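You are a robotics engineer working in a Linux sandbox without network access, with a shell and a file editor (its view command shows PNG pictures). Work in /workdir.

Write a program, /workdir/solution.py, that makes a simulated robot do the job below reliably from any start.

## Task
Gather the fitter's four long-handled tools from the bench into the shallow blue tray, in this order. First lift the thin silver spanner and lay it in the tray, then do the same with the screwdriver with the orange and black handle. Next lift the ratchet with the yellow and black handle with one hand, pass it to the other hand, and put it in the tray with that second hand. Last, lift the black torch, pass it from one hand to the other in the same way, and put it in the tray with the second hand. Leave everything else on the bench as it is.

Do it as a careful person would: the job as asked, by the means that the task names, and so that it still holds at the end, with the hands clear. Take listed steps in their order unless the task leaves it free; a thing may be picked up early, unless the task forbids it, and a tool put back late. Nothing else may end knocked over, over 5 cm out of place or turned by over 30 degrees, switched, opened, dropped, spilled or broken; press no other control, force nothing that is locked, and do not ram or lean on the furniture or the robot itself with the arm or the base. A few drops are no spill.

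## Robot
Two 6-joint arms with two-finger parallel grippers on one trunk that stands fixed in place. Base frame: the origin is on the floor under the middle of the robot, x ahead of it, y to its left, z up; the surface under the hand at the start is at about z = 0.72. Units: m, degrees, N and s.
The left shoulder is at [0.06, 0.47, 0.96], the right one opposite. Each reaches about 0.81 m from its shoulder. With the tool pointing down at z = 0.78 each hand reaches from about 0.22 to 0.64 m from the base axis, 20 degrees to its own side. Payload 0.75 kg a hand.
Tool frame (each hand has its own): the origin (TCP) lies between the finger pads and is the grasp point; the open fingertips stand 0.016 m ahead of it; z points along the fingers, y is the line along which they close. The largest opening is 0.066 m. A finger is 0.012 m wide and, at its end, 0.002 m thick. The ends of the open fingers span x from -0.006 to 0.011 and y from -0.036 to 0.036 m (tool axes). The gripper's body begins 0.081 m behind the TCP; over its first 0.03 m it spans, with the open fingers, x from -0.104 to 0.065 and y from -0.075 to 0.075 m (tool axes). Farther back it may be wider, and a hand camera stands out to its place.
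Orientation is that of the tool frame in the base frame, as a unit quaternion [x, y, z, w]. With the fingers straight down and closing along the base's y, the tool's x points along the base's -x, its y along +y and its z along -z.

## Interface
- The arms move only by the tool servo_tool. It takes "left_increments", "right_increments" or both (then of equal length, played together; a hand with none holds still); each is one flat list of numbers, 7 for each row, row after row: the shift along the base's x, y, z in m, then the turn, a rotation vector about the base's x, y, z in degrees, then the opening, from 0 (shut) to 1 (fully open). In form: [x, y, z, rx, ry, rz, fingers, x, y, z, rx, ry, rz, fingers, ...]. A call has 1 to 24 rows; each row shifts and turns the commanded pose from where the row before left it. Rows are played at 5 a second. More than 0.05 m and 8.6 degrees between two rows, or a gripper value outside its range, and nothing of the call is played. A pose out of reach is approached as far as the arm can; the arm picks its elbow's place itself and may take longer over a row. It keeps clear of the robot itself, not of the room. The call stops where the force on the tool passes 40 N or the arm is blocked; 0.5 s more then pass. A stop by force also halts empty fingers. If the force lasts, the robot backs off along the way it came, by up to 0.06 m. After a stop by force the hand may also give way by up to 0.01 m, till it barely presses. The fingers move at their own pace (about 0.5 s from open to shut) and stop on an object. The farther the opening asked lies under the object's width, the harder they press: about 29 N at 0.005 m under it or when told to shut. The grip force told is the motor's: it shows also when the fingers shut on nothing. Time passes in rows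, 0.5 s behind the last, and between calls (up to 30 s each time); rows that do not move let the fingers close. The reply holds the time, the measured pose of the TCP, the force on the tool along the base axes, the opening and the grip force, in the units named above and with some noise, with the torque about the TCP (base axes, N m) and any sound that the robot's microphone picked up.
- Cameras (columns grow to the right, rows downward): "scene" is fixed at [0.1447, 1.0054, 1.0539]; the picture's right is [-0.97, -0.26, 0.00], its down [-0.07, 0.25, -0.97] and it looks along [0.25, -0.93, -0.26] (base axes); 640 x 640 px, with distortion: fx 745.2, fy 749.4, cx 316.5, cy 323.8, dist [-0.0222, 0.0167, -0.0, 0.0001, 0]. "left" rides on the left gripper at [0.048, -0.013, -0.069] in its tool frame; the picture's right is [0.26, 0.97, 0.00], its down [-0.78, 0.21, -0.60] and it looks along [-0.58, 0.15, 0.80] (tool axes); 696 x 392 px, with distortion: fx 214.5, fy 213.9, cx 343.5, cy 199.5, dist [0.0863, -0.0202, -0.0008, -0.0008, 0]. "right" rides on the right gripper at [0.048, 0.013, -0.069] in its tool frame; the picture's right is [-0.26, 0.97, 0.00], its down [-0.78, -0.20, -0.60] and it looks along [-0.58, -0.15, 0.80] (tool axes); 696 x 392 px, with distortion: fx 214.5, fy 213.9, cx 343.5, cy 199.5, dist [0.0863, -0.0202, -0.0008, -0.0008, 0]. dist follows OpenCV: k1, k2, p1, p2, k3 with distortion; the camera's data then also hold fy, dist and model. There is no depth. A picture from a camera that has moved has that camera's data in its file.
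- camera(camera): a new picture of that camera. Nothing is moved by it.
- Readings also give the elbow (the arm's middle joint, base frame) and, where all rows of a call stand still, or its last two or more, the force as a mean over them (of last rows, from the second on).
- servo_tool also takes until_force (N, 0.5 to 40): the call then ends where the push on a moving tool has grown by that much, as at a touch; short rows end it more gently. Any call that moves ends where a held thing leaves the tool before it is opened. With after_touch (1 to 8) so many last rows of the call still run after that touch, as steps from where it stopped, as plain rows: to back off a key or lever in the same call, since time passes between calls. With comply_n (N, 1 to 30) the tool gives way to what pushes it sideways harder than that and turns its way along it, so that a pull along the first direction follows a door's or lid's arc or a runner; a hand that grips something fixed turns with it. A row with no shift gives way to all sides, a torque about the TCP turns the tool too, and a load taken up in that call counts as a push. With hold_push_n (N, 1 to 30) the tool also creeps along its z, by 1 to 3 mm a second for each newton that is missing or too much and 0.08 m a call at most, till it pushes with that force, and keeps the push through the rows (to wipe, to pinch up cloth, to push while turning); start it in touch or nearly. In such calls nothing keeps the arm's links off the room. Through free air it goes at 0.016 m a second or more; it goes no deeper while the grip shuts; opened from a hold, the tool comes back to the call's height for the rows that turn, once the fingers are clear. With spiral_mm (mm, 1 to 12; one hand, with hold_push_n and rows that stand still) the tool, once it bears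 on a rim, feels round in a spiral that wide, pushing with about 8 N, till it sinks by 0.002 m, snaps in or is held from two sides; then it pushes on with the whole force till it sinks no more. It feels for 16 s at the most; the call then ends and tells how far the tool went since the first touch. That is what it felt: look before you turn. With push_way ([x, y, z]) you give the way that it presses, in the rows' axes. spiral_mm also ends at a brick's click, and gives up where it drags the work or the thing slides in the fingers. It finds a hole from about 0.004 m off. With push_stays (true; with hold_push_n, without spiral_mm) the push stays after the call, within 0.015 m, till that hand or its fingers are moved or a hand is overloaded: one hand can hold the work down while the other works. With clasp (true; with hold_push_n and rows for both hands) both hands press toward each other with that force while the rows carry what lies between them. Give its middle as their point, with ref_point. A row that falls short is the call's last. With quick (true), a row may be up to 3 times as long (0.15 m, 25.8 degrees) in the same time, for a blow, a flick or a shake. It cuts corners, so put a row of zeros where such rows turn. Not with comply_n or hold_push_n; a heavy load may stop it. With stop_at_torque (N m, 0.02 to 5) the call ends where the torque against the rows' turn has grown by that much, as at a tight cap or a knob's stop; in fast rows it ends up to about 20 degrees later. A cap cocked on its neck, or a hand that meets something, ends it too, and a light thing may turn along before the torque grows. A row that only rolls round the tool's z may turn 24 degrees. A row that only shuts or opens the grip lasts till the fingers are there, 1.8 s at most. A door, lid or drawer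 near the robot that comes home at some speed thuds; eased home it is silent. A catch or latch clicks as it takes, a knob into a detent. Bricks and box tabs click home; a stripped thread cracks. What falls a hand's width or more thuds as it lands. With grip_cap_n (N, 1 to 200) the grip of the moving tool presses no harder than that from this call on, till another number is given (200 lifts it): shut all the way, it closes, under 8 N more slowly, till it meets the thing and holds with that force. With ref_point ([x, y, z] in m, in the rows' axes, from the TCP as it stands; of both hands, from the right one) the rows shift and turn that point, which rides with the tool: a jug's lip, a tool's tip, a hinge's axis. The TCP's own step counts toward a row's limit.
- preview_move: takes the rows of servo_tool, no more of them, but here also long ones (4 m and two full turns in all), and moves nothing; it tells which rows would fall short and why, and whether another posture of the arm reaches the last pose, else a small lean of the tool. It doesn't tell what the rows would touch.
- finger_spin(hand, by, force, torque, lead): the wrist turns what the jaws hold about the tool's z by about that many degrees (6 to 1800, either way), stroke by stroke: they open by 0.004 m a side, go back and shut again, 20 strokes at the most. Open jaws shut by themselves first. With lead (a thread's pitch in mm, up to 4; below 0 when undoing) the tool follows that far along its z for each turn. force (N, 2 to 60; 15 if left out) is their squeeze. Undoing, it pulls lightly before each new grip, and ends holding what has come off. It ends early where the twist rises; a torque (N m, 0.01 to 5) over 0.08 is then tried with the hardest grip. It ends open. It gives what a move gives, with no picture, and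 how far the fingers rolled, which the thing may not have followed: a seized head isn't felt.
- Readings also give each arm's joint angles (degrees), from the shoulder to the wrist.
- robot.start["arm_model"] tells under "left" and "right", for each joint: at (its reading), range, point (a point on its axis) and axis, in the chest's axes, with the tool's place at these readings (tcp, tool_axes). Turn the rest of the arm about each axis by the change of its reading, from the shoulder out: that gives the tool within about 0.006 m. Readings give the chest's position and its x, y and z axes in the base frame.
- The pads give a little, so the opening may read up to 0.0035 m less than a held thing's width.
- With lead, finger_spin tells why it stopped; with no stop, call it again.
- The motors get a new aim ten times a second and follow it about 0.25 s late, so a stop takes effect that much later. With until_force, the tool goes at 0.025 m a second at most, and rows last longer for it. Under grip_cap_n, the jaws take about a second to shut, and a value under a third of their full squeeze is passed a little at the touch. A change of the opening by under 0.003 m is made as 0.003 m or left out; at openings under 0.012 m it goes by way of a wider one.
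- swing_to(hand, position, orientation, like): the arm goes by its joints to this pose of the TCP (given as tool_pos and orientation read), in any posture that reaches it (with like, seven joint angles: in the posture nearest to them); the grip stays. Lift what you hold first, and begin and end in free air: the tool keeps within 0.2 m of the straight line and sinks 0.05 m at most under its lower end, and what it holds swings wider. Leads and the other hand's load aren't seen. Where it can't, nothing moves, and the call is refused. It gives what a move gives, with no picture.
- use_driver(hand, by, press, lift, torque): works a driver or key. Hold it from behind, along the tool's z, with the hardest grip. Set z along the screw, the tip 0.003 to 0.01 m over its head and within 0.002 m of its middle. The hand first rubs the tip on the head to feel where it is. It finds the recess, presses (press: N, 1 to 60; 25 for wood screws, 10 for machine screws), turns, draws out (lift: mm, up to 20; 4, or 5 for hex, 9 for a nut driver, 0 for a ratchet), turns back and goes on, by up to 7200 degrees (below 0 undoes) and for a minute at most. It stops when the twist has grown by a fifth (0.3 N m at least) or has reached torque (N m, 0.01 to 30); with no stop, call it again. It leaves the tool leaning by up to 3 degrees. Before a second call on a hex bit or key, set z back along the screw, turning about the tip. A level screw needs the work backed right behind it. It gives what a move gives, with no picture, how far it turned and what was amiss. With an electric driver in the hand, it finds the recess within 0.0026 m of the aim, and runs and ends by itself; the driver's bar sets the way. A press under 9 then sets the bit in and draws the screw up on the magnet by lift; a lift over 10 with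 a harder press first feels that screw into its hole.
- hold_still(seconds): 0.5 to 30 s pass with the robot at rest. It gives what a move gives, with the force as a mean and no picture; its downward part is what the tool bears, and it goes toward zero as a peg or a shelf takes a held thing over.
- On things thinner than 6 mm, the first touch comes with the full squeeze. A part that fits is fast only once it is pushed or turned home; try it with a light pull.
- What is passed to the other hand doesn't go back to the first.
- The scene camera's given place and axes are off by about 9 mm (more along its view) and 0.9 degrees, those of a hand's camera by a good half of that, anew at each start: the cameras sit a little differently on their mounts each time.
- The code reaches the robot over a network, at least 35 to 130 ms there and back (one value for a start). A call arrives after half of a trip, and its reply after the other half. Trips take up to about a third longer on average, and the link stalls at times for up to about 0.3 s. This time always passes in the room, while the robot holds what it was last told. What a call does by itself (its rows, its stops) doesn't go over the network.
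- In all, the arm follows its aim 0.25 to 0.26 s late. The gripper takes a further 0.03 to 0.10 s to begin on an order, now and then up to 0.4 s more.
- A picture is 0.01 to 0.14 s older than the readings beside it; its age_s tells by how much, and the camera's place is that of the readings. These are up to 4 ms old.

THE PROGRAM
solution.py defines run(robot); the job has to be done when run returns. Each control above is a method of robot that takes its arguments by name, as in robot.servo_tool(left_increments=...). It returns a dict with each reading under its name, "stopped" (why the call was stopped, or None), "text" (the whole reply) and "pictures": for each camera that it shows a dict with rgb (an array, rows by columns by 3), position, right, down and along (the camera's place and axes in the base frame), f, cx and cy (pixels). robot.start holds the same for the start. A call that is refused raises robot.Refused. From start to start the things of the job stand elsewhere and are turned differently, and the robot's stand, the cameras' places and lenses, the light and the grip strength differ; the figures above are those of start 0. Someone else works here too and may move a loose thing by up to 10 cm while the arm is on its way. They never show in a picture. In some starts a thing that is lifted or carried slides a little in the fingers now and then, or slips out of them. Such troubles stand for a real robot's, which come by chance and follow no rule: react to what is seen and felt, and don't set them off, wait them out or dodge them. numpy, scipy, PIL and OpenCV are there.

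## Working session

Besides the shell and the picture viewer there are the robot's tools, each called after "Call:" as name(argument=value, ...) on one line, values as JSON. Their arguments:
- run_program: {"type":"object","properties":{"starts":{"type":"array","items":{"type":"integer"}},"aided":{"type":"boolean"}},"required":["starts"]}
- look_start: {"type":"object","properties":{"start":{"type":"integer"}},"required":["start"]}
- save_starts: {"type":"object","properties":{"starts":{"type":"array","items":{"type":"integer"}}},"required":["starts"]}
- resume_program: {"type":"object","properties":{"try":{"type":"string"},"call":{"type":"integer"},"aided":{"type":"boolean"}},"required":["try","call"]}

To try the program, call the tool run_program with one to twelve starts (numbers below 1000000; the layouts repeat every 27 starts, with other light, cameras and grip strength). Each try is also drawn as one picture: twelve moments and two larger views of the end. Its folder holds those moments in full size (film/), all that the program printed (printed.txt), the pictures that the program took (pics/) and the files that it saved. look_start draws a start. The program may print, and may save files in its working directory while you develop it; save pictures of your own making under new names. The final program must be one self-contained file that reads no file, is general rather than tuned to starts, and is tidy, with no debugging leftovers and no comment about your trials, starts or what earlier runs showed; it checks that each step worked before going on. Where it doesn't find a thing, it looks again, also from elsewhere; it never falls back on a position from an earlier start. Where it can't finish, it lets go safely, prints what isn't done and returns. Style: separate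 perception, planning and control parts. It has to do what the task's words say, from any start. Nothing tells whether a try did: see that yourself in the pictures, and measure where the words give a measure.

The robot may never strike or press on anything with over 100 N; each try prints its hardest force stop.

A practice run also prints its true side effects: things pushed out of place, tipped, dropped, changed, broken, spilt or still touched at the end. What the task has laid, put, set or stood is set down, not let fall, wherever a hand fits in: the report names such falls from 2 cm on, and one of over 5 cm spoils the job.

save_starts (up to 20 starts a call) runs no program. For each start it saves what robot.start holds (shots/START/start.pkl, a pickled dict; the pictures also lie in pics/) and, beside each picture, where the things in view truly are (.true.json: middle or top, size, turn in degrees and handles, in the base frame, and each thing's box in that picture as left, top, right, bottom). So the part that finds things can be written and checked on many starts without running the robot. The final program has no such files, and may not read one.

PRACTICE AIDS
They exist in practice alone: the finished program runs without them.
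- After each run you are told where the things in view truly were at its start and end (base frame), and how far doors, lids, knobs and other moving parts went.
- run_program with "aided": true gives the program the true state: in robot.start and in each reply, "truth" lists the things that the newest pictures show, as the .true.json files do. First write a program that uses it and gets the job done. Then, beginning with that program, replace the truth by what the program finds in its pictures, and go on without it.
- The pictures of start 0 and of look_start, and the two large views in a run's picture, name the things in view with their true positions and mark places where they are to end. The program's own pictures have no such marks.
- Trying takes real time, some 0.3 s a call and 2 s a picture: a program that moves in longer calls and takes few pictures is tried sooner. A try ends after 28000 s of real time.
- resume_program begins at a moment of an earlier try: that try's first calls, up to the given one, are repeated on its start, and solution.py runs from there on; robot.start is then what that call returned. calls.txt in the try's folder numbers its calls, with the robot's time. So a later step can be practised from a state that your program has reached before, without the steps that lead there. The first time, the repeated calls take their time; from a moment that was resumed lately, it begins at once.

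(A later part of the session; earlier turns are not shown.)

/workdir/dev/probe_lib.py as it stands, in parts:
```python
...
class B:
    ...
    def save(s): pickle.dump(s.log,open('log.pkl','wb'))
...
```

Call:
run_program(starts=[212,213,214,215,216,217], aided=false)

```text
start 212: the program ran to its end; ended at 377 s after 190 calls; force stops 0; side effects: none; picture: runs/042_start212/film.png
truly, at the start (base frame, m): spanner middle [0.34, -0.486, 0.724], turned -102.0 degrees; work tray top [0.396, -0.168, 0.722], turned 26.0 degrees; cross screwdriver middle [0.36, 0.238, 0.735], turned 164.0 degrees; ratchet middle [0.381, 0.039, 0.736], turned 156.0 degrees; work tray middle [0.396, -0.168, 0.731], turned 26.0 degrees; torch middle [0.442, 0.449, 0.742], turned -29.0 degrees; metal sleeve middle [0.562, 0.17, 0.755], turned -90.0 degrees; cleaner spray bottle trigger middle [0.507, -0.333, 0.9], turned to -0.0 degrees (shut 0.0, open 20.0); rubber stamp middle [0.532, 0.29, 0.759], turned -80.0 degrees; grooved bush middle [0.65, 0.06, 0.756], turned -90.0 degrees; cleaner spray bottle middle [0.523, -0.36, 0.832], turned -60.0 degrees; red-taped reject bush middle [0.63, -0.06, 0.756], turned -90.0 degrees
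truly, at the end (base frame, m): spanner middle [0.405, -0.133, 0.728], turned -152.0 degrees; work tray top [0.397, -0.167, 0.722], turned 26.0 degrees; cross screwdriver middle [0.387, -0.171, 0.732], turned -153.0 degrees; ratchet middle [0.369, -0.127, 0.736], turned -154.0 degrees; work tray middle [0.397, -0.167, 0.731], turned 26.0 degrees; torch middle [0.388, -0.211, 0.739], turned -155.0 degrees; cleaner spray bottle trigger middle [0.507, -0.333, 0.9], turned to -0.0 degrees (shut 0.0, open 20.0); oil bottle cap middle [0.532, -0.53, 0.897], turned -90.0 degrees; cleaner spray bottle middle [0.523, -0.36, 0.832], turned -60.0 degrees; way oil bottle middle [0.532, -0.53, 0.811], turned -90.0 degrees; rubber stamp middle [0.532, 0.29, 0.759], turned -80.0 degrees; right bench drawer middle [0.395, -0.257, 0.594], slid to 0.0 (shut 0.0, open 0.34); metal sleeve middle [0.562, 0.17, 0.755], turned -90.0 degrees
truly, parts that move: cleaner spray bottle trigger turns from 0 (shut) to 20 (open) degrees: -0 at the start, -0 to -0 on the way, -0 at the end; gauge plunger slides from 0 (shut) to 14 (open) mm: -0 at the start, -0 to -0 on the way, -0 at the end; press ram slides from 0 (shut) to 19 (open) mm: 0 at the start, 0 to 0 on the way, 0 at the end; press lever turns from 0 (shut) to 58 (open) degrees: -0 at the start, -0 to -0 on the way, -0 at the end; left bench drawer slides from 0 (shut) to 340 (open) mm: 0 at the start, 0 to 0 on the way, 0 at the end; right bench drawer slides from 0 (shut) to 340 (open) mm: 0 at the start, 0 to 0 on the way, 0 at the end; parts scale tare button slides from 0 (shut) to 2 (open) mm: -0 at the start, -0 to -0 on the way, -0 at the end
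All four lie in the tray.

start 213: the program ran to its end; ended at 368 s after 192 calls; force stops 0; side effects: none; picture: runs/042_start213/film.png
truly, at the start (base frame, m): spanner middle [0.307, -0.188, 0.724], turned 102.0 degrees; work tray top [0.466, 0.122, 0.722], turned 135.0 degrees; cross screwdriver middle [0.502, 0.375, 0.735], turned 168.0 degrees; ratchet middle [0.549, 0.299, 0.736], turned -179.0 degrees; work tray middle [0.466, 0.122, 0.731], turned 135.0 degrees; torch middle [0.354, 0.582, 0.742], turned 171.0 degrees; rubber stamp middle [0.63, 0.494, 0.759], turned -80.0 degrees; cleaner spray bottle trigger middle [0.604, -0.129, 0.9], turned to -0.0 degrees (shut 0.0, open 20.0); metal sleeve middle [0.66, 0.374, 0.755], turned -90.0 degrees; cleaner spray bottle middle [0.62, -0.156, 0.832], turned -60.0 degrees; right bench drawer middle [0.445, -0.157, 0.594], slid to 0.0 (shut 0.0, open 0.34); red-taped reject bush middle [0.68, 0.04, 0.756], turned -90.0 degrees
truly, at the end (base frame, m): spanner middle [0.433, 0.119, 0.728], turned -44.0 degrees; work tray top [0.465, 0.121, 0.722], turned 135.0 degrees; cross screwdriver middle [0.495, 0.158, 0.739], turned 139.0 degrees; ratchet middle [0.435, 0.079, 0.74], turned -44.0 degrees; work tray middle [0.465, 0.121, 0.731], turned 135.0 degrees; torch middle [0.492, 0.121, 0.74], turned 132.0 degrees; oil bottle cap middle [0.63, -0.326, 0.897], turned -90.0 degrees; way oil bottle middle [0.63, -0.326, 0.811], turned -90.0 degrees
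truly, parts that move: cleaner spray bottle trigger turns from 0 (shut) to 20 (open) degrees: -0 at the start, -0 to -0 on the way, -0 at the end; right bench drawer slides from 0 (shut) to 340 (open) mm: 0 at the start, 0 to 0 on the way, 0 at the end; press lever turns from 0 (shut) to 58 (open) degrees: -0 at the start, -0 to -0 on the way, -0 at the end; left bench drawer slides from 0 (shut) to 340 (open) mm: 0 at the start, 0 to 0 on the way, 0 at the end; gauge plunger slides from 0 (shut) to 14 (open) mm: -0 at the start, -0 to -0 on the way, -0 at the end; press ram slides from 0 (shut) to 19 (open) mm: 0 at the start, 0 to 0 on the way, 0 at the end; parts scale tare button slides from 0 (shut) to 2 (open) mm: -0 at the start, -0 to -0 on the way, -0 at the end
All four lie in the tray.

start 214: the program ran to its end; ended at 373 s after 193 calls; force stops 0; side effects: none; picture: runs/042_start214/film.png
truly, at the start (base frame, m): spanner middle [0.405, -0.268, 0.724], turned -25.0 degrees; work tray top [0.33, 0.085, 0.722], turned 116.0 degrees; cross screwdriver middle [0.307, 0.391, 0.735], turned 89.0 degrees; ratchet middle [0.517, 0.304, 0.736], turned -6.0 degrees; work tray middle [0.33, 0.085, 0.731], turned 116.0 degrees; torch middle [0.443, 0.628, 0.742], turned -50.0 degrees; cleaner spray bottle trigger middle [0.554, -0.11, 0.9], turned to -0.0 degrees (shut 0.0, open 20.0); metal sleeve middle [0.61, 0.394, 0.755], turned -90.0 degrees; rubber stamp middle [0.58, 0.514, 0.759], turned -80.0 degrees; cleaner spray bottle middle [0.57, -0.137, 0.832], turned -60.0 degrees; red-taped reject bush middle [0.63, -0.01, 0.756], turned -90.0 degrees; oil bottle cap middle [0.58, -0.306, 0.897], turned -90.0 degrees; grooved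 bush middle [0.65, 0.11, 0.756], turned -90.0 degrees; marker pen middle [0.705, 0.55, 0.729], turned -96.0 degrees
truly, at the end (base frame, m): spanner middle [0.323, 0.063, 0.728], turned 117.0 degrees; work tray top [0.331, 0.086, 0.722], turned 116.0 degrees; cross screwdriver middle [0.369, 0.124, 0.739], turned -64.0 degrees; ratchet middle [0.284, 0.062, 0.736], turned -64.0 degrees; work tray middle [0.331, 0.086, 0.731], turned 116.0 degrees; torch middle [0.357, 0.069, 0.74], turned -66.0 degrees; oil bottle cap middle [0.58, -0.306, 0.897], turned -90.0 degrees; way oil bottle middle [0.58, -0.306, 0.811], turned -90.0 degrees; rubber stamp middle [0.58, 0.514, 0.759], turned -80.0 degrees; cleaner spray bottle trigger middle [0.554, -0.11, 0.9], turned to -0.0 degrees (shut 0.0, open 20.0); metal sleeve middle [0.61, 0.394, 0.755], turned -90.0 degrees; cleaner spray bottle middle [0.57, -0.137, 0.832], turned -60.0 degrees
truly, parts that move: cleaner spray bottle trigger turns from 0 (shut) to 20 (open) degrees: -0 at the start, -0 to -0 on the way, -0 at the end; gauge plunger slides from 0 (shut) to 14 (open) mm: -0 at the start, -0 to -0 on the way, -0 at the end; press ram slides from 0 (shut) to 19 (open) mm: 0 at the start, 0 to 0 on the way, 0 at the end; press lever turns from 0 (shut) to 58 (open) degrees: -0 at the start, -0 to -0 on the way, -0 at the end; left bench drawer slides from 0 (shut) to 340 (open) mm: 0 at the start, 0 to 0 on the way, 0 at the end; right bench drawer slides from 0 (shut) to 340 (open) mm: 0 at the start, 0 to 0 on the way, 0 at the end; parts scale tare button slides from 0 (shut) to 2 (open) mm: -0 at the start, -0 to -0 on the way, -0 at the end
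The spanner: stopped in row 7 (right hand): the held thing left the tool.
All four lie in the tray.

start 215: the program ran to its end; ended at 400 s after 196 calls; force stops 0; side effects: none; picture: runs/042_start215/film.png
truly, at the start (base frame, m): spanner middle [0.476, -0.45, 0.724], turned -108.0 degrees; work tray top [0.449, -0.166, 0.722], turned -90.0 degrees; cross screwdriver middle [0.408, 0.193, 0.735], turned -178.0 degrees; ratchet middle [0.441, 0.058, 0.736], turned 5.0 degrees; work tray middle [0.449, -0.166, 0.731], turned -90.0 degrees; torch middle [0.358, 0.312, 0.742], turned 55.0 degrees; cleaner spray bottle trigger middle [0.604, -0.299, 0.9], turned to -0.0 degrees (shut 0.0, open 20.0); cleaner spray bottle middle [0.62, -0.326, 0.832], turned -60.0 degrees; oil bottle cap middle [0.63, -0.496, 0.897], turned -90.0 degrees; metal sleeve middle [0.66, 0.204, 0.755], turned -90.0 degrees; way oil bottle middle [0.63, -0.496, 0.811], turned -90.0 degrees; red-taped reject bush middle [0.68, -0.06, 0.756], turned -90.0 degrees; rubber stamp middle [0.63, 0.324, 0.759], turned -80.0 degrees
truly, at the end (base frame, m): spanner middle [0.438, -0.143, 0.728], turned -86.0 degrees; work tray top [0.449, -0.166, 0.722], turned -90.0 degrees; cross screwdriver middle [0.462, -0.17, 0.732], turned -89.0 degrees; ratchet middle [0.504, -0.154, 0.736], turned -90.0 degrees; work tray middle [0.449, -0.166, 0.731], turned -90.0 degrees; torch middle [0.408, -0.188, 0.739], turned 90.0 degrees; cleaner spray bottle trigger middle [0.604, -0.299, 0.9], turned to -0.0 degrees (shut 0.0, open 20.0); oil bottle cap middle [0.63, -0.496, 0.897], turned -90.0 degrees; cleaner spray bottle middle [0.62, -0.326, 0.832], turned -60.0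 degrees; way oil bottle middle [0.63, -0.496, 0.811], turned -90.0 degrees
truly, parts that move: cleaner spray bottle trigger turns from 0 (shut) to 20 (open) degrees: -0 at the start, -0 to -0 on the way, -0 at the end; right bench drawer slides from 0 (shut) to 340 (open) mm: 0 at the start, 0 to 0 on the way, 0 at the end; parts scale tare button slides from 0 (shut) to 2 (open) mm: -0 at the start, -0 to -0 on the way, -0 at the end; gauge plunger slides from 0 (shut) to 14 (open) mm: -0 at the start, -0 to -0 on the way, -0 at the end; left bench drawer slides from 0 (shut) to 340 (open) mm: 0 at the start, 0 to 0 on the way, 0 at the end
All four lie in the tray.

start 216: the program ran to its end; ended at 420 s after 211 calls; force stops 0; side effects: none; picture: runs/042_start216/film.png
truly, at the start (base frame, m): spanner middle [0.32, -0.409, 0.724], turned 111.0 degrees; work tray top [0.369, -0.113, 0.722], turned 51.0 degrees; cross screwdriver middle [0.466, 0.277, 0.735], turned -156.0 degrees; ratchet middle [0.49, 0.113, 0.736], turned -14.0 degrees; work tray middle [0.369, -0.113, 0.731], turned 51.0 degrees; torch middle [0.464, 0.488, 0.742], turned 80.0 degrees; cleaner spray bottle trigger middle [0.596, -0.283, 0.9], turned to -0.0 degrees (shut 0.0, open 20.0); rubber stamp middle [0.622, 0.34, 0.759], turned -80.0 degrees; metal sleeve middle [0.652, 0.22, 0.755], turned -90.0 degrees; grooved bush middle [0.65, 0.11, 0.756], turned -90.0 degrees; cleaner spray bottle middle [0.612, -0.31, 0.832], turned -60.0 degrees; red-taped reject bush middle [0.63, -0.01, 0.756], turned -90.0 degrees
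truly, at the end (base frame, m): spanner middle [0.367, -0.083, 0.728], turned -123.0 degrees; work tray top [0.369, -0.113, 0.722], turned 51.0 degrees; cross screwdriver middle [0.37, -0.115, 0.732], turned -128.0 degrees; ratchet middle [0.325, -0.087, 0.736], turned -130.0 degrees; work tray middle [0.369, -0.113, 0.731], turned 51.0 degrees; torch middle [0.388, -0.158, 0.739], turned -129.0 degrees; cleaner spray bottle trigger middle [0.596, -0.283, 0.9], turned to -0.0 degrees (shut 0.0, open 20.0); oil bottle cap middle [0.622, -0.48, 0.897], turned -90.0 degrees; cleaner spray bottle middle [0.612, -0.31, 0.832], turned -60.0 degrees; way oil bottle middle [0.622, -0.48, 0.811], turned -90.0 degrees; rubber stamp middle [0.622, 0.34, 0.759], turned -80.0 degrees
truly, parts that move: cleaner spray bottle trigger turns from 0 (shut) to 20 (open) degrees: -0 at the start, -0 to -0 on the way, -0 at the end; gauge plunger slides from 0 (shut) to 14 (open) mm: -0 at the start, -0 to -0 on the way, -0 at the end; press ram slides from 0 (shut) to 19 (open) mm: 0 at the start, 0 to 0 on the way, 0 at the end; press lever turns from 0 (shut) to 58 (open) degrees: -0 at the start, -0 to -0 on the way, -0 at the end; parts scale tare button slides from 0 (shut) to 2 (open) mm: -0 at the start, -0 to -0 on the way, -0 at the end; left bench drawer slides from 0 (shut) to 340 (open) mm: 0 at the start, 0 to 0 on the way, 0 at the end; right bench drawer slides from 0 (shut) to 340 (open) mm: 0 at the start, 0 to 0 on the way, 0 at the end
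The spanner: it has been moved.
All four lie in the tray.

start 217: the program ran to its end; ended at 395 s after 196 calls; force stops 0; side effects: none; picture: runs/042_start217/film.png
truly, at the start (base frame, m): spanner middle [0.438, -0.379, 0.724], turned -62.0 degrees; work tray top [0.395, -0.136, 0.722], turned 158.0 degrees; cross screwdriver middle [0.546, 0.174, 0.735], turned -94.0 degrees; ratchet middle [0.374, 0.177, 0.736], turned -162.0 degrees; work tray middle [0.395, -0.136, 0.731], turned 158.0 degrees; torch middle [0.315, 0.382, 0.742], turned 72.0 degrees; cleaner spray bottle trigger middle [0.592, -0.283, 0.9], turned to -0.0 degrees (shut 0.0, open 20.0); cleaner spray bottle middle [0.608, -0.31, 0.832], turned -60.0 degrees; metal sleeve middle [0.648, 0.22, 0.755], turned -90.0 degrees; grooved bush middle [0.65, 0.11, 0.756], turned -90.0 degrees; red-taped reject bush middle [0.63, -0.01, 0.756], turned -90.0 degrees; rubber stamp middle [0.618, 0.34, 0.759], turned -80.0 degrees; oil bottle cap middle [0.618, -0.48, 0.897], turned -90.0 degrees; way oil bottle middle [0.618, -0.48, 0.811], turned -90.0 degrees; parts scale tare button middle [0.754, -0.065, 0.739], slid to -0.0 (shut 0.0, open 0.002)
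truly, at the end (base frame, m): spanner middle [0.374, -0.14, 0.728], turned -17.0 degrees; work tray top [0.397, -0.135, 0.722], turned 159.0 degrees; cross screwdriver middle [0.399, -0.116, 0.732], turned -21.0 degrees; ratchet middle [0.414, -0.081, 0.736], turned -20.0 degrees; work tray middle [0.397, -0.135, 0.731], turned 159.0 degrees; torch middle [0.402, -0.183, 0.739], turned 159.0 degrees; cleaner spray bottle trigger middle [0.592, -0.283, 0.9], turned to -0.0 degrees (shut 0.0, open 20.0); oil bottle cap middle [0.618, -0.48, 0.897], turned -90.0 degrees; cleaner spray bottle middle [0.608, -0.31, 0.832], turned -60.0 degrees; way oil bottle middle [0.618, -0.48, 0.811], turned -90.0 degrees; rubber stamp middle [0.618, 0.34, 0.759], turned -80.0 degrees
truly, parts that move: cleaner spray bottle trigger turns from 0 (shut) to 20 (open) degrees: -0 at the start, -0 to -0 on the way, -0 at the end; parts scale tare button slides from 0 (shut) to 2 (open) mm: -0 at the start, -0 to -0 on the way, -0 at the end; gauge plunger slides from 0 (shut) to 14 (open) mm: -0 at the start, -0 to -0 on the way, -0 at the end; press ram slides from 0 (shut) to 19 (open) mm: 0 at the start, 0 to 0 on the way, 0 at the end; press lever turns from 0 (shut) to 58 (open) degrees: -0 at the start, -0 to -0 on the way, -0 at the end; right bench drawer slides from 0 (shut) to 340 (open) mm: 0 at the start, 0 to 0 on the way, 0 at the end; left bench drawer slides from 0 (shut) to 340 (open) mm: 0 at the start, 0 to 0 on the way, 0 at the end
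All four lie in the tray.
```

Call:
run_program(starts=[218,219,220,221,222,223], aided=false)

```text
start 218: the program ran to its end; ended at 433 s after 213 calls; force stops 0; side effects: spanner was dropped, not set down; spanner was let fall 9 cm into its place; picture: runs/043_start218/film.png
truly, at the start (base frame, m): spanner middle [0.368, -0.442, 0.724], turned -175.0 degrees; work tray top [0.409, -0.168, 0.722], turned -1.0 degrees; cross screwdriver middle [0.43, 0.22, 0.735], turned 0.0 degrees; ratchet middle [0.315, 0.081, 0.736], turned -56.0 degrees; work tray middle [0.409, -0.168, 0.731], turned -1.0 degrees; torch middle [0.462, 0.408, 0.742], turned -128.0 degrees; cleaner spray bottle trigger middle [0.554, -0.313, 0.9], turned to -0.0 degrees (shut 0.0, open 20.0); cleaner spray bottle middle [0.57, -0.34, 0.832], turned -60.0 degrees; oil bottle cap middle [0.58, -0.51, 0.897], turned -90.0 degrees; way oil bottle middle [0.58, -0.51, 0.811], turned -90.0 degrees; metal sleeve middle [0.61, 0.19, 0.755], turned -90.0 degrees; red-taped reject bush middle [0.63, -0.01, 0.756], turned -90.0 degrees; grooved bush middle [0.65, 0.11, 0.756], turned -90.0 degrees; gauge plunger middle [0.825, -0.25, 0.901], slid to -0.0 (shut 0.0, open 0.014); rubber stamp middle [0.58, 0.31, 0.759], turned -80.0 degrees; press ram middle [0.8, -0.45, 0.896], slid to 0.0 (shut 0.0, open 0.019)
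truly, at the end (base frame, m): spanner middle [0.429, -0.133, 0.728], turned -176.0 degrees; work tray top [0.41, -0.164, 0.722], turned -2.0 degrees; cross screwdriver middle [0.405, -0.153, 0.732], turned 179.0 degrees; ratchet middle [0.394, -0.108, 0.736], turned 179.0 degrees; work tray middle [0.41, -0.164, 0.731], turned -2.0 degrees; torch middle [0.408, -0.198, 0.739], turned 179.0 degrees; cleaner spray bottle trigger middle [0.554, -0.313, 0.9], turned to -0.0 degrees (shut 0.0, open 20.0); oil bottle cap middle [0.58, -0.51, 0.897], turned -90.0 degrees; cleaner spray bottle middle [0.57, -0.34, 0.832], turned -60.0 degrees; way oil bottle middle [0.58, -0.51, 0.811], turned -90.0 degrees; rubber stamp middle [0.58, 0.31, 0.759], turned -80.0 degrees
truly, parts that move: cleaner spray bottle trigger turns from 0 (shut) to 20 (open) degrees: -0 at the start, -0 to -0 on the way, -0 at the end; gauge plunger slides from 0 (shut) to 14 (open) mm: -0 at the start, -0 to -0 on the way, -0 at the end; press ram slides from 0 (shut) to 19 (open) mm: 0 at the start, 0 to 0 on the way, 0 at the end; press lever turns from 0 (shut) to 58 (open) degrees: -0 at the start, -0 to -0 on the way, -0 at the end; right bench drawer slides from 0 (shut) to 340 (open) mm: 0 at the start, 0 to 0 on the way, 0 at the end; parts scale tare button slides from 0 (shut) to 2 (open) mm: -0 at the start, -0 to -0 on the way, -0 at the end; left bench drawer slides from 0 (shut) to 340 (open) mm: 0 at the start, 0 to 0 on the way, 0 at the end
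The spanner: stopped in row 11 (right hand): the held thing left the tool.
All four lie in the tray.

start 219: the program ran to its end; ended at 389 s after 191 calls; force stops 0; side effects: none; picture: runs/043_start219/film.png
truly, at the start (base frame, m): spanner middle [0.254, -0.433, 0.724], turned 89.0 degrees; work tray top [0.347, -0.151, 0.722], turned 3.0 degrees; cross screwdriver middle [0.419, 0.339, 0.735], turned 98.0 degrees; ratchet middle [0.34, 0.033, 0.736], turned -51.0 degrees; work tray middle [0.347, -0.151, 0.731], turned 3.0 degrees; torch middle [0.262, 0.436, 0.742], turned -62.0 degrees; cleaner spray bottle trigger middle [0.463, -0.283, 0.9], turned to -0.0 degrees (shut 0.0, open 20.0); metal sleeve middle [0.519, 0.22, 0.755], turned -90.0 degrees; rubber stamp middle [0.489, 0.34, 0.759], turned -80.0 degrees; grooved bush middle [0.6, 0.11, 0.756], turned -90.0 degrees; cleaner spray bottle middle [0.479, -0.31, 0.832], turned -60.0 degrees; red-taped reject bush middle [0.58, -0.01, 0.756], turned -90.0 degrees; oil bottle cap middle [0.489, -0.48, 0.897], turned -90.0 degrees; way oil bottle middle [0.489, -0.48, 0.811], turned -90.0 degrees
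truly, at the end (base frame, m): spanner middle [0.322, -0.123, 0.728], turned -177.0 degrees; work tray top [0.348, -0.15, 0.722], turned 3.0 degrees; cross screwdriver middle [0.356, -0.15, 0.732], turned 3.0 degrees; ratchet middle [0.367, -0.099, 0.737], turned 0.0 degrees; work tray middle [0.348, -0.15, 0.731], turned 3.0 degrees; torch middle [0.376, -0.186, 0.739], turned 5.0 degrees; cleaner spray bottle trigger middle [0.463, -0.283, 0.9], turned to -0.0 degrees (shut 0.0, open 20.0); oil bottle cap middle [0.489, -0.48, 0.897], turned -90.0 degrees; cleaner spray bottle middle [0.479, -0.31, 0.832], turned -60.0 degrees; way oil bottle middle [0.489, -0.48, 0.811], turned -90.0 degrees; rubber stamp middle [0.489, 0.34, 0.759], turned -80.0 degrees; metal sleeve middle [0.519, 0.22, 0.755], turned -90.0 degrees
truly, parts that move: cleaner spray bottle trigger turns from 0 (shut) to 20 (open) degrees: -0 at the start, -0 to -0 on the way, -0 at the end; gauge plunger slides from 0 (shut) to 14 (open) mm: -0 at the start, -0 to -0 on the way, -0 at the end; parts scale tare button slides from 0 (shut) to 2 (open) mm: -0 at the start, -0 to -0 on the way, -0 at the end; press ram slides from 0 (shut) to 19 (open) mm: 0 at the start, 0 to 0 on the way, 0 at the end; press lever turns from 0 (shut) to 58 (open) degrees: -0 at the start, -0 to -0 on the way, -0 at the end
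All four lie in the tray.

start 220: the program ran to its end; ended at 451 s after 228 calls; force stops 0; side effects: none; picture: runs/043_start220/film.png
truly, at the start (base frame, m): spanner middle [0.38, -0.471, 0.724], turned 148.0 degrees; work tray top [0.365, -0.263, 0.722], turned 13.0 degrees; cross screwdriver middle [0.327, 0.187, 0.735], turned 92.0 degrees; ratchet middle [0.348, -0.037, 0.736], turned 34.0 degrees; work tray middle [0.365, -0.263, 0.731], turned 13.0 degrees; torch middle [0.355, 0.398, 0.742], turned -144.0 degrees; cleaner spray bottle trigger middle [0.554, -0.385, 0.9], turned to -0.0 degrees (shut 0.0, open 20.0); cleaner spray bottle middle [0.57, -0.412, 0.832], turned -60.0 degrees; oil bottle cap middle [0.58, -0.581, 0.897], turned -90.0 degrees; way oil bottle middle [0.58, -0.581, 0.811], turned -90.0 degrees; metal sleeve middle [0.61, 0.119, 0.755], turned -90.0 degrees; red-taped reject bush middle [0.63, -0.06, 0.756], turned -90.0 degrees; grooved bush middle [0.65, 0.06, 0.756], turned -90.0 degrees; rubber stamp middle [0.58, 0.239, 0.759], turned -80.0 degrees
truly, at the end (base frame, m): spanner middle [0.382, -0.232, 0.728], turned -164.0 degrees; work tray top [0.365, -0.262, 0.722], turned 13.0 degrees; cross screwdriver middle [0.361, -0.265, 0.732], turned -166.0 degrees; ratchet middle [0.343, -0.213, 0.736], turned -167.0 degrees; work tray middle [0.365, -0.262, 0.731], turned 13.0 degrees; torch middle [0.348, -0.303, 0.739], turned -169.0 degrees; cleaner spray bottle trigger middle [0.554, -0.385, 0.9], turned to -0.0 degrees (shut 0.0, open 20.0); cleaner spray bottle middle [0.57, -0.412, 0.832], turned -60.0 degrees; oil bottle cap middle [0.58, -0.581, 0.897], turned -90.0 degrees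; way oil bottle middle [0.58, -0.581, 0.811], turned -90.0 degrees; rubber stamp middle [0.58, 0.239, 0.759], turned -80.0 degrees; right bench drawer middle [0.395, -0.257, 0.594], slid to 0.0 (shut 0.0, open 0.34)
truly, parts that move: cleaner spray bottle trigger turns from 0 (shut) to 20 (open) degrees: -0 at the start, -0 to -0 on the way, -0 at the end; gauge plunger slides from 0 (shut) to 14 (open) mm: -0 at the start, -0 to -0 on the way, -0 at the end; press ram slides from 0 (shut) to 19 (open) mm: 0 at the start, 0 to 0 on the way, 0 at the end; press lever turns from 0 (shut) to 58 (open) degrees: -0 at the start, -0 to -0 on the way, -0 at the end; right bench drawer slides from 0 (shut) to 340 (open) mm: 0 at the start, 0 to 0 on the way, 0 at the end; left bench drawer slides from 0 (shut) to 340 (open) mm: 0 at the start, 0 to 0 on the way, 0 at the end; parts scale tare button slides from 0 (shut) to 2 (open) mm: -0 at the start, -0 to -0 on the way, -0 at the end
The ratchet: stopped in row 8 (left hand): the held thing left the tool.
All four lie in the tray.

start 221: the program ran to its end; ended at 365 s after 191 calls; force stops 0; side effects: none; picture: runs/043_start221/film.png
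truly, at the start (base frame, m): spanner middle [0.451, -0.226, 0.724], turned 86.0 degrees; work tray top [0.297, -0.077, 0.722], turned 87.0 degrees; cross screwdriver middle [0.357, 0.207, 0.735], turned -176.0 degrees; ratchet middle [0.531, 0.078, 0.736], turned 95.0 degrees; work tray middle [0.297, -0.077, 0.731], turned 87.0 degrees; torch middle [0.402, 0.383, 0.742], turned 19.0 degrees; cleaner spray bottle trigger middle [0.554, -0.229, 0.9], turned to -0.0 degrees (shut 0.0, open 20.0); cleaner spray bottle middle [0.57, -0.256, 0.832], turned -60.0 degrees; metal sleeve middle [0.61, 0.274, 0.755], turned -90.0 degrees; rubber stamp middle [0.58, 0.394, 0.759], turned -80.0 degrees; red-taped reject bush middle [0.63, -0.01, 0.756], turned -90.0 degrees; grooved bush middle [0.65, 0.11, 0.756], turned -90.0 degrees; oil bottle cap middle [0.58, -0.426, 0.897], turned -90.0 degrees
truly, at the end (base frame, m): spanner middle [0.315, -0.092, 0.728], turned 88.0 degrees; work tray top [0.294, -0.078, 0.722], turned 87.0 degrees; cross screwdriver middle [0.293, -0.064, 0.739], turned -87.0 degrees; ratchet middle [0.341, -0.069, 0.737], turned 91.0 degrees; work tray middle [0.294, -0.078, 0.731], turned 87.0 degrees; torch middle [0.252, -0.102, 0.742], turned -89.0 degrees; oil bottle cap middle [0.58, -0.426, 0.897], turned -90.0 degrees; cleaner spray bottle trigger middle [0.554, -0.229, 0.9], turned to -0.0 degrees (shut 0.0, open 20.0); way oil bottle middle [0.58, -0.426, 0.811], turned -90.0 degrees; cleaner spray bottle middle [0.57, -0.256, 0.832], turned -60.0 degrees; rubber stamp middle [0.58, 0.394, 0.759], turned -80.0 degrees; left bench drawer middle [0.395, 0.387, 0.594], slid to 0.0 (shut 0.0, open 0.34); metal sleeve middle [0.61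, 0.274, 0.755], turned -90.0 degrees
truly, parts that move: cleaner spray bottle trigger turns from 0 (shut) to 20 (open) degrees: -0 at the start, -0 to -0 on the way, -0 at the end; gauge plunger slides from 0 (shut) to 14 (open) mm: -0 at the start, -0 to -0 on the way, -0 at the end; press ram slides from 0 (shut) to 19 (open) mm: 0 at the start, 0 to 0 on the way, 0 at the end; press lever turns from 0 (shut) to 58 (open) degrees: -0 at the start, -0 to -0 on the way, -0 at the end; right bench drawer slides from 0 (shut) to 340 (open) mm: 0 at the start, 0 to 0 on the way, 0 at the end; left bench drawer slides from 0 (shut) to 340 (open) mm: 0 at the start, 0 to 0 on the way, 0 at the end; parts scale tare button slides from 0 (shut) to 2 (open) mm: -0 at the start, -0 to -0 on the way, -0 at the end
The torch: stopped in row 7 (left hand): the held thing left the tool.
All four lie in the tray.

start 222: the program ran to its end; ended at 361 s after 180 calls; force stops 0; side effects: none; picture: runs/043_start222/film.png
truly, at the start (base frame, m): spanner middle [0.352, -0.295, 0.724], turned 164.0 degrees; work tray top [0.322, -0.053, 0.722], turned 109.0 degrees; cross screwdriver middle [0.362, 0.359, 0.735], turned -15.0 degrees; ratchet middle [0.348, 0.197, 0.736], turned 29.0 degrees; work tray middle [0.322, -0.053, 0.731], turned 109.0 degrees; torch middle [0.421, 0.572, 0.742], turned 157.0 degrees; rubber stamp middle [0.53, 0.429, 0.759], turned -80.0 degrees; cleaner spray bottle trigger middle [0.504, -0.194, 0.9], turned to -0.0 degrees (shut 0.0, open 20.0); metal sleeve middle [0.56, 0.309, 0.755], turned -90.0 degrees; cleaner spray bottle middle [0.52, -0.221, 0.832], turned -60.0 degrees; red-taped reject bush middle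 [0.58, -0.01, 0.756], turned -90.0 degrees; marker pen middle [0.655, 0.55, 0.729], turned -96.0 degrees; grooved bush middle [0.6, 0.11, 0.756], turned -90.0 degrees; oil bottle cap middle [0.53, -0.391, 0.897], turned -90.0 degrees; way oil bottle middle [0.53, -0.391, 0.811], turned -90.0 degrees
truly, at the end (base frame, m): spanner middle [0.331, -0.025, 0.728], turned -73.0 degrees; work tray top [0.318, -0.055, 0.722], turned 109.0 degrees; cross screwdriver middle [0.273, -0.067, 0.739], turned -73.0 degrees; ratchet middle [0.368, -0.046, 0.736], turned -71.0 degrees; work tray middle [0.318, -0.055, 0.731], turned 109.0 degrees; torch middle [0.32, -0.082, 0.739], turned -69.0 degrees; oil bottle cap middle [0.53, -0.391, 0.897], turned -90.0 degrees; cleaner spray bottle trigger middle [0.504, -0.194, 0.9], turned to -0.0 degrees (shut 0.0, open 20.0); way oil bottle middle [0.53, -0.391, 0.811], turned -90.0 degrees; rubber stamp middle [0.53, 0.429, 0.759], turned -80.0 degrees; cleaner spray bottle middle [0.52, -0.221, 0.832], turned -60.0 degrees; metal sleeve middle [0.56, 0.309, 0.755], turned -90.0 degrees
truly, parts that move: cleaner spray bottle trigger turns from 0 (shut) to 20 (open) degrees: -0 at the start, -0 to -0 on the way, -0 at the end; gauge plunger slides from 0 (shut) to 14 (open) mm: -0 at the start, -0 to -0 on the way, -0 at the end; parts scale tare button slides from 0 (shut) to 2 (open) mm: -0 at the start, -0 to -0 on the way, -0 at the end; press ram slides from 0 (shut) to 19 (open) mm: 0 at the start, 0 to 0 on the way, 0 at the end; press lever turns from 0 (shut) to 58 (open) degrees: -0 at the start, -0 to -0 on the way, -0 at the end
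All four lie in the tray.

start 223: the program ran to its end; ended at 427 s after 208 calls; force stops 0; side effects: none; picture: runs/043_start223/film.png
truly, at the start (base frame, m): spanner middle [0.291, -0.347, 0.724], turned -168.0 degrees; work tray top [0.301, -0.062, 0.722], turned -14.0 degrees; cross screwdriver middle [0.38, 0.356, 0.735], turned 0.0 degrees; ratchet middle [0.429, 0.195, 0.736], turned 10.0 degrees; work tray middle [0.301, -0.062, 0.731], turned -14.0 degrees; torch middle [0.39, 0.615, 0.742], turned 52.0 degrees; cleaner spray bottle trigger middle [0.504, -0.178, 0.9], turned to -0.0 degrees (shut 0.0, open 20.0); cleaner spray bottle middle [0.52, -0.205, 0.832], turned -60.0 degrees; metal sleeve middle [0.56, 0.326, 0.755], turned -90.0 degrees; rubber stamp middle [0.53, 0.446, 0.759], turned -80.0 degrees; red-taped reject bush middle [0.58, -0.06, 0.756], turned -90.0 degrees; grooved bush middle [0.6, 0.06, 0.756], turned -90.0 degrees; oil bottle cap middle [0.53, -0.374, 0.897], turned -90.0 degrees; way oil bottle middle [0.53, -0.374, 0.811], turned -90.0 degrees; marker pen middle [0.655, 0.5, 0.729], turned -96.0 degrees; parts scale tare button middle [0.704, -0.115, 0.739], slid to -0.0 (shut 0.0, open 0.002)
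truly, at the end (base frame, m): spanner middle [0.283, -0.077, 0.728], turned -13.0 degrees; work tray top [0.304, -0.064, 0.722], turned -14.0 degrees; cross screwdriver middle [0.303, -0.052, 0.739], turned -15.0 degrees; ratchet middle [0.301, -0.107, 0.736], turned -13.0 degrees; work tray middle [0.304, -0.064, 0.731], turned -14.0 degrees; torch middle [0.35, -0.03, 0.739], turned -14.0 degrees; oil bottle cap middle [0.53, -0.374, 0.897], turned -90.0 degrees; way oil bottle middle [0.53, -0.374, 0.811], turned -90.0 degrees; cleaner spray bottle trigger middle [0.504, -0.178, 0.9], turned to -0.0 degrees (shut 0.0, open 20.0); rubber stamp middle [0.53, 0.446, 0.759], turned -80.0 degrees; cleaner spray bottle middle [0.52, -0.205, 0.832], turned -60.0 degrees; metal sleeve middle [0.56, 0.326, 0.755], turned -90.0 degrees
truly, parts that move: cleaner spray bottle trigger turns from 0 (shut) to 20 (open) degrees: -0 at the start, -0 to -0 on the way, -0 at the end; parts scale tare button slides from 0 (shut) to 2 (open) mm: -0 at the start, -0 to -0 on the way, -0 at the end; gauge plunger slides from 0 (shut) to 14 (open) mm: -0 at the start, -0 to -0 on the way, -0 at the end; press ram slides from 0 (shut) to 19 (open) mm: 0 at the start, 0 to 0 on the way, 0 at the end; press lever turns from 0 (shut) to 58 (open) degrees: -0 at the start, -0 to -0 on the way, -0 at the end; right bench drawer slides from 0 (shut) to 340 (open) mm: 0 at the start, 0 to 0 on the way, 0 at the end
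The torch: it has been moved.
All four lie in the tray.
```

View /workdir/runs/042_start213/film.png

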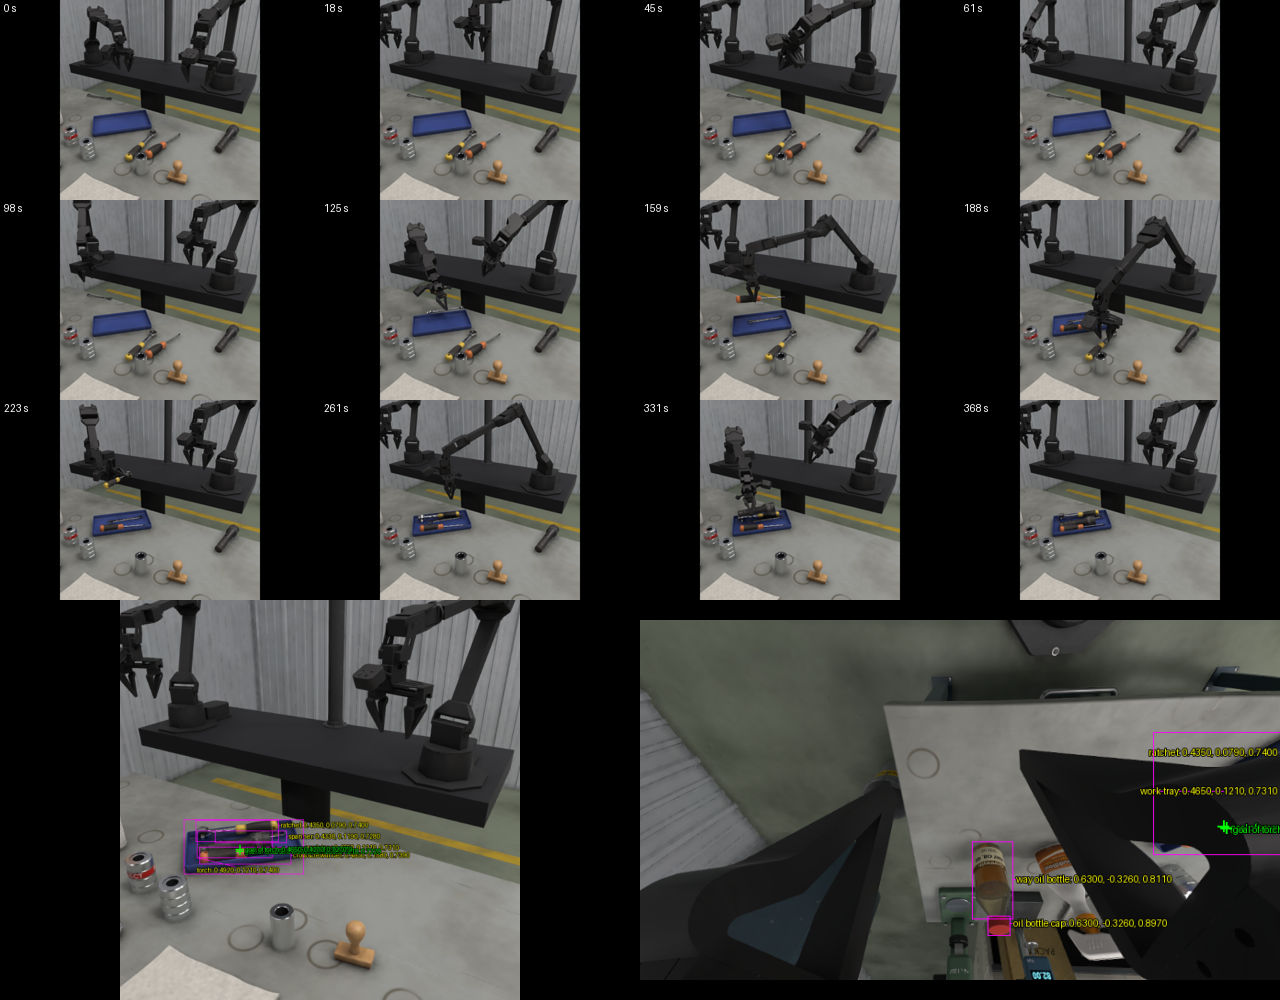

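```bash
cd /workdir && sed -n 30,80p runs/043_start218/calls.txt | tr '\n' ';'; ls runs/043_start218/pics | grep png | head -50 | tr '\n' ' '; python3 - <<'P'
from PIL import Image, ImageDraw, ImageEnhance
import glob,os
names=[f for f in sorted(glob.glob('runs/043_start218/pics/*.png')) if 55<=int(os.path.basename(f)[:3])<=110][:12]
W,H=696,392
im=Image.new('RGB',(3*W*2//3,4*H*2//3))
for i,n in enumerate(names):
    a=Image.open(n).convert('RGB').resize((W*2//3,H*2//3))
    ImageDraw.Draw(a).text((5,5),os.path.basename(n),fill='yellow')
    im.paste(a,((i%3)*W*2//3,(i//3)*(H*2//3)))
im.save('/tmp/m207.png')
P
```

```text
30 48.0 s camera;31 51.8 s servo_tool;32 51.9 s camera;33 55.5 s servo_tool;34 58.4 s servo_tool;35 58.5 s camera;36 63.2 s servo_tool;37 63.3 s camera;38 68.7 s servo_tool;39 74.2 s servo_tool;40 76.4 s servo_tool;41 76.5 s camera;42 82.1 s servo_tool;43 85.9 s servo_tool;44 86.0 s camera;45 88.6 s servo_tool;46 88.7 s camera;47 91.8 s servo_tool;48 111.9 s servo_tool;49 112.0 s camera;50 115.4 s servo_tool;51 115.5 s camera;52 116.9 s servo_tool;53 118.1 s servo_tool;54 119.9 s servo_tool;55 120.0 s camera;56 121.6 s servo_tool;57 123.6 s servo_tool;58 127.6 s servo_tool;59 128.6 s servo_tool;60 130.0 s servo_tool;61 131.8 s servo_tool;62 132.8 s servo_tool;63 136.1 s servo_tool;64 136.2 s camera;65 138.4 s servo_tool;66 138.6 s camera;67 141.7 s servo_tool;68 141.8 s camera;69 143.2 s servo_tool;70 144.5 s servo_tool;71 146.3 s servo_tool;72 146.4 s camera;73 148.0 s servo_tool;74 150.0 s servo_tool;75 152.1 s servo_tool;76 153.7 s servo_tool;77 156.8 s servo_tool;78 156.9 s camera;79 158.2 s servo_tool;80 159.5 s servo_tool;000_left.png 000_right.png 000_scene.png 002_left.png 003_right.png 005_left.png 006_right.png 009_left.png 010_right.png 012_left.png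 013_right.png 015_left.png 016_right.png 019_left.png 020_right.png 024_left.png 027_left.png 033_left.png 037_left.png 040_left.png 044_right.png 046_right.png 052_right.png 056_right.png 059_right.png 063_right.png 065_right.png 070_right.png 081_right.png 083_right.png 085_right.png 090_right.png 097_left.png 108_right.png 111_left.png 114_left.png 117_left.png 123_right.png 137_right.png 141_left.png 153_right.png 157_left.png 159_left.png 162_left.png 168_right.png 180_right.png 184_left.png 196_right.png 199_left.png 201_left.png 
```

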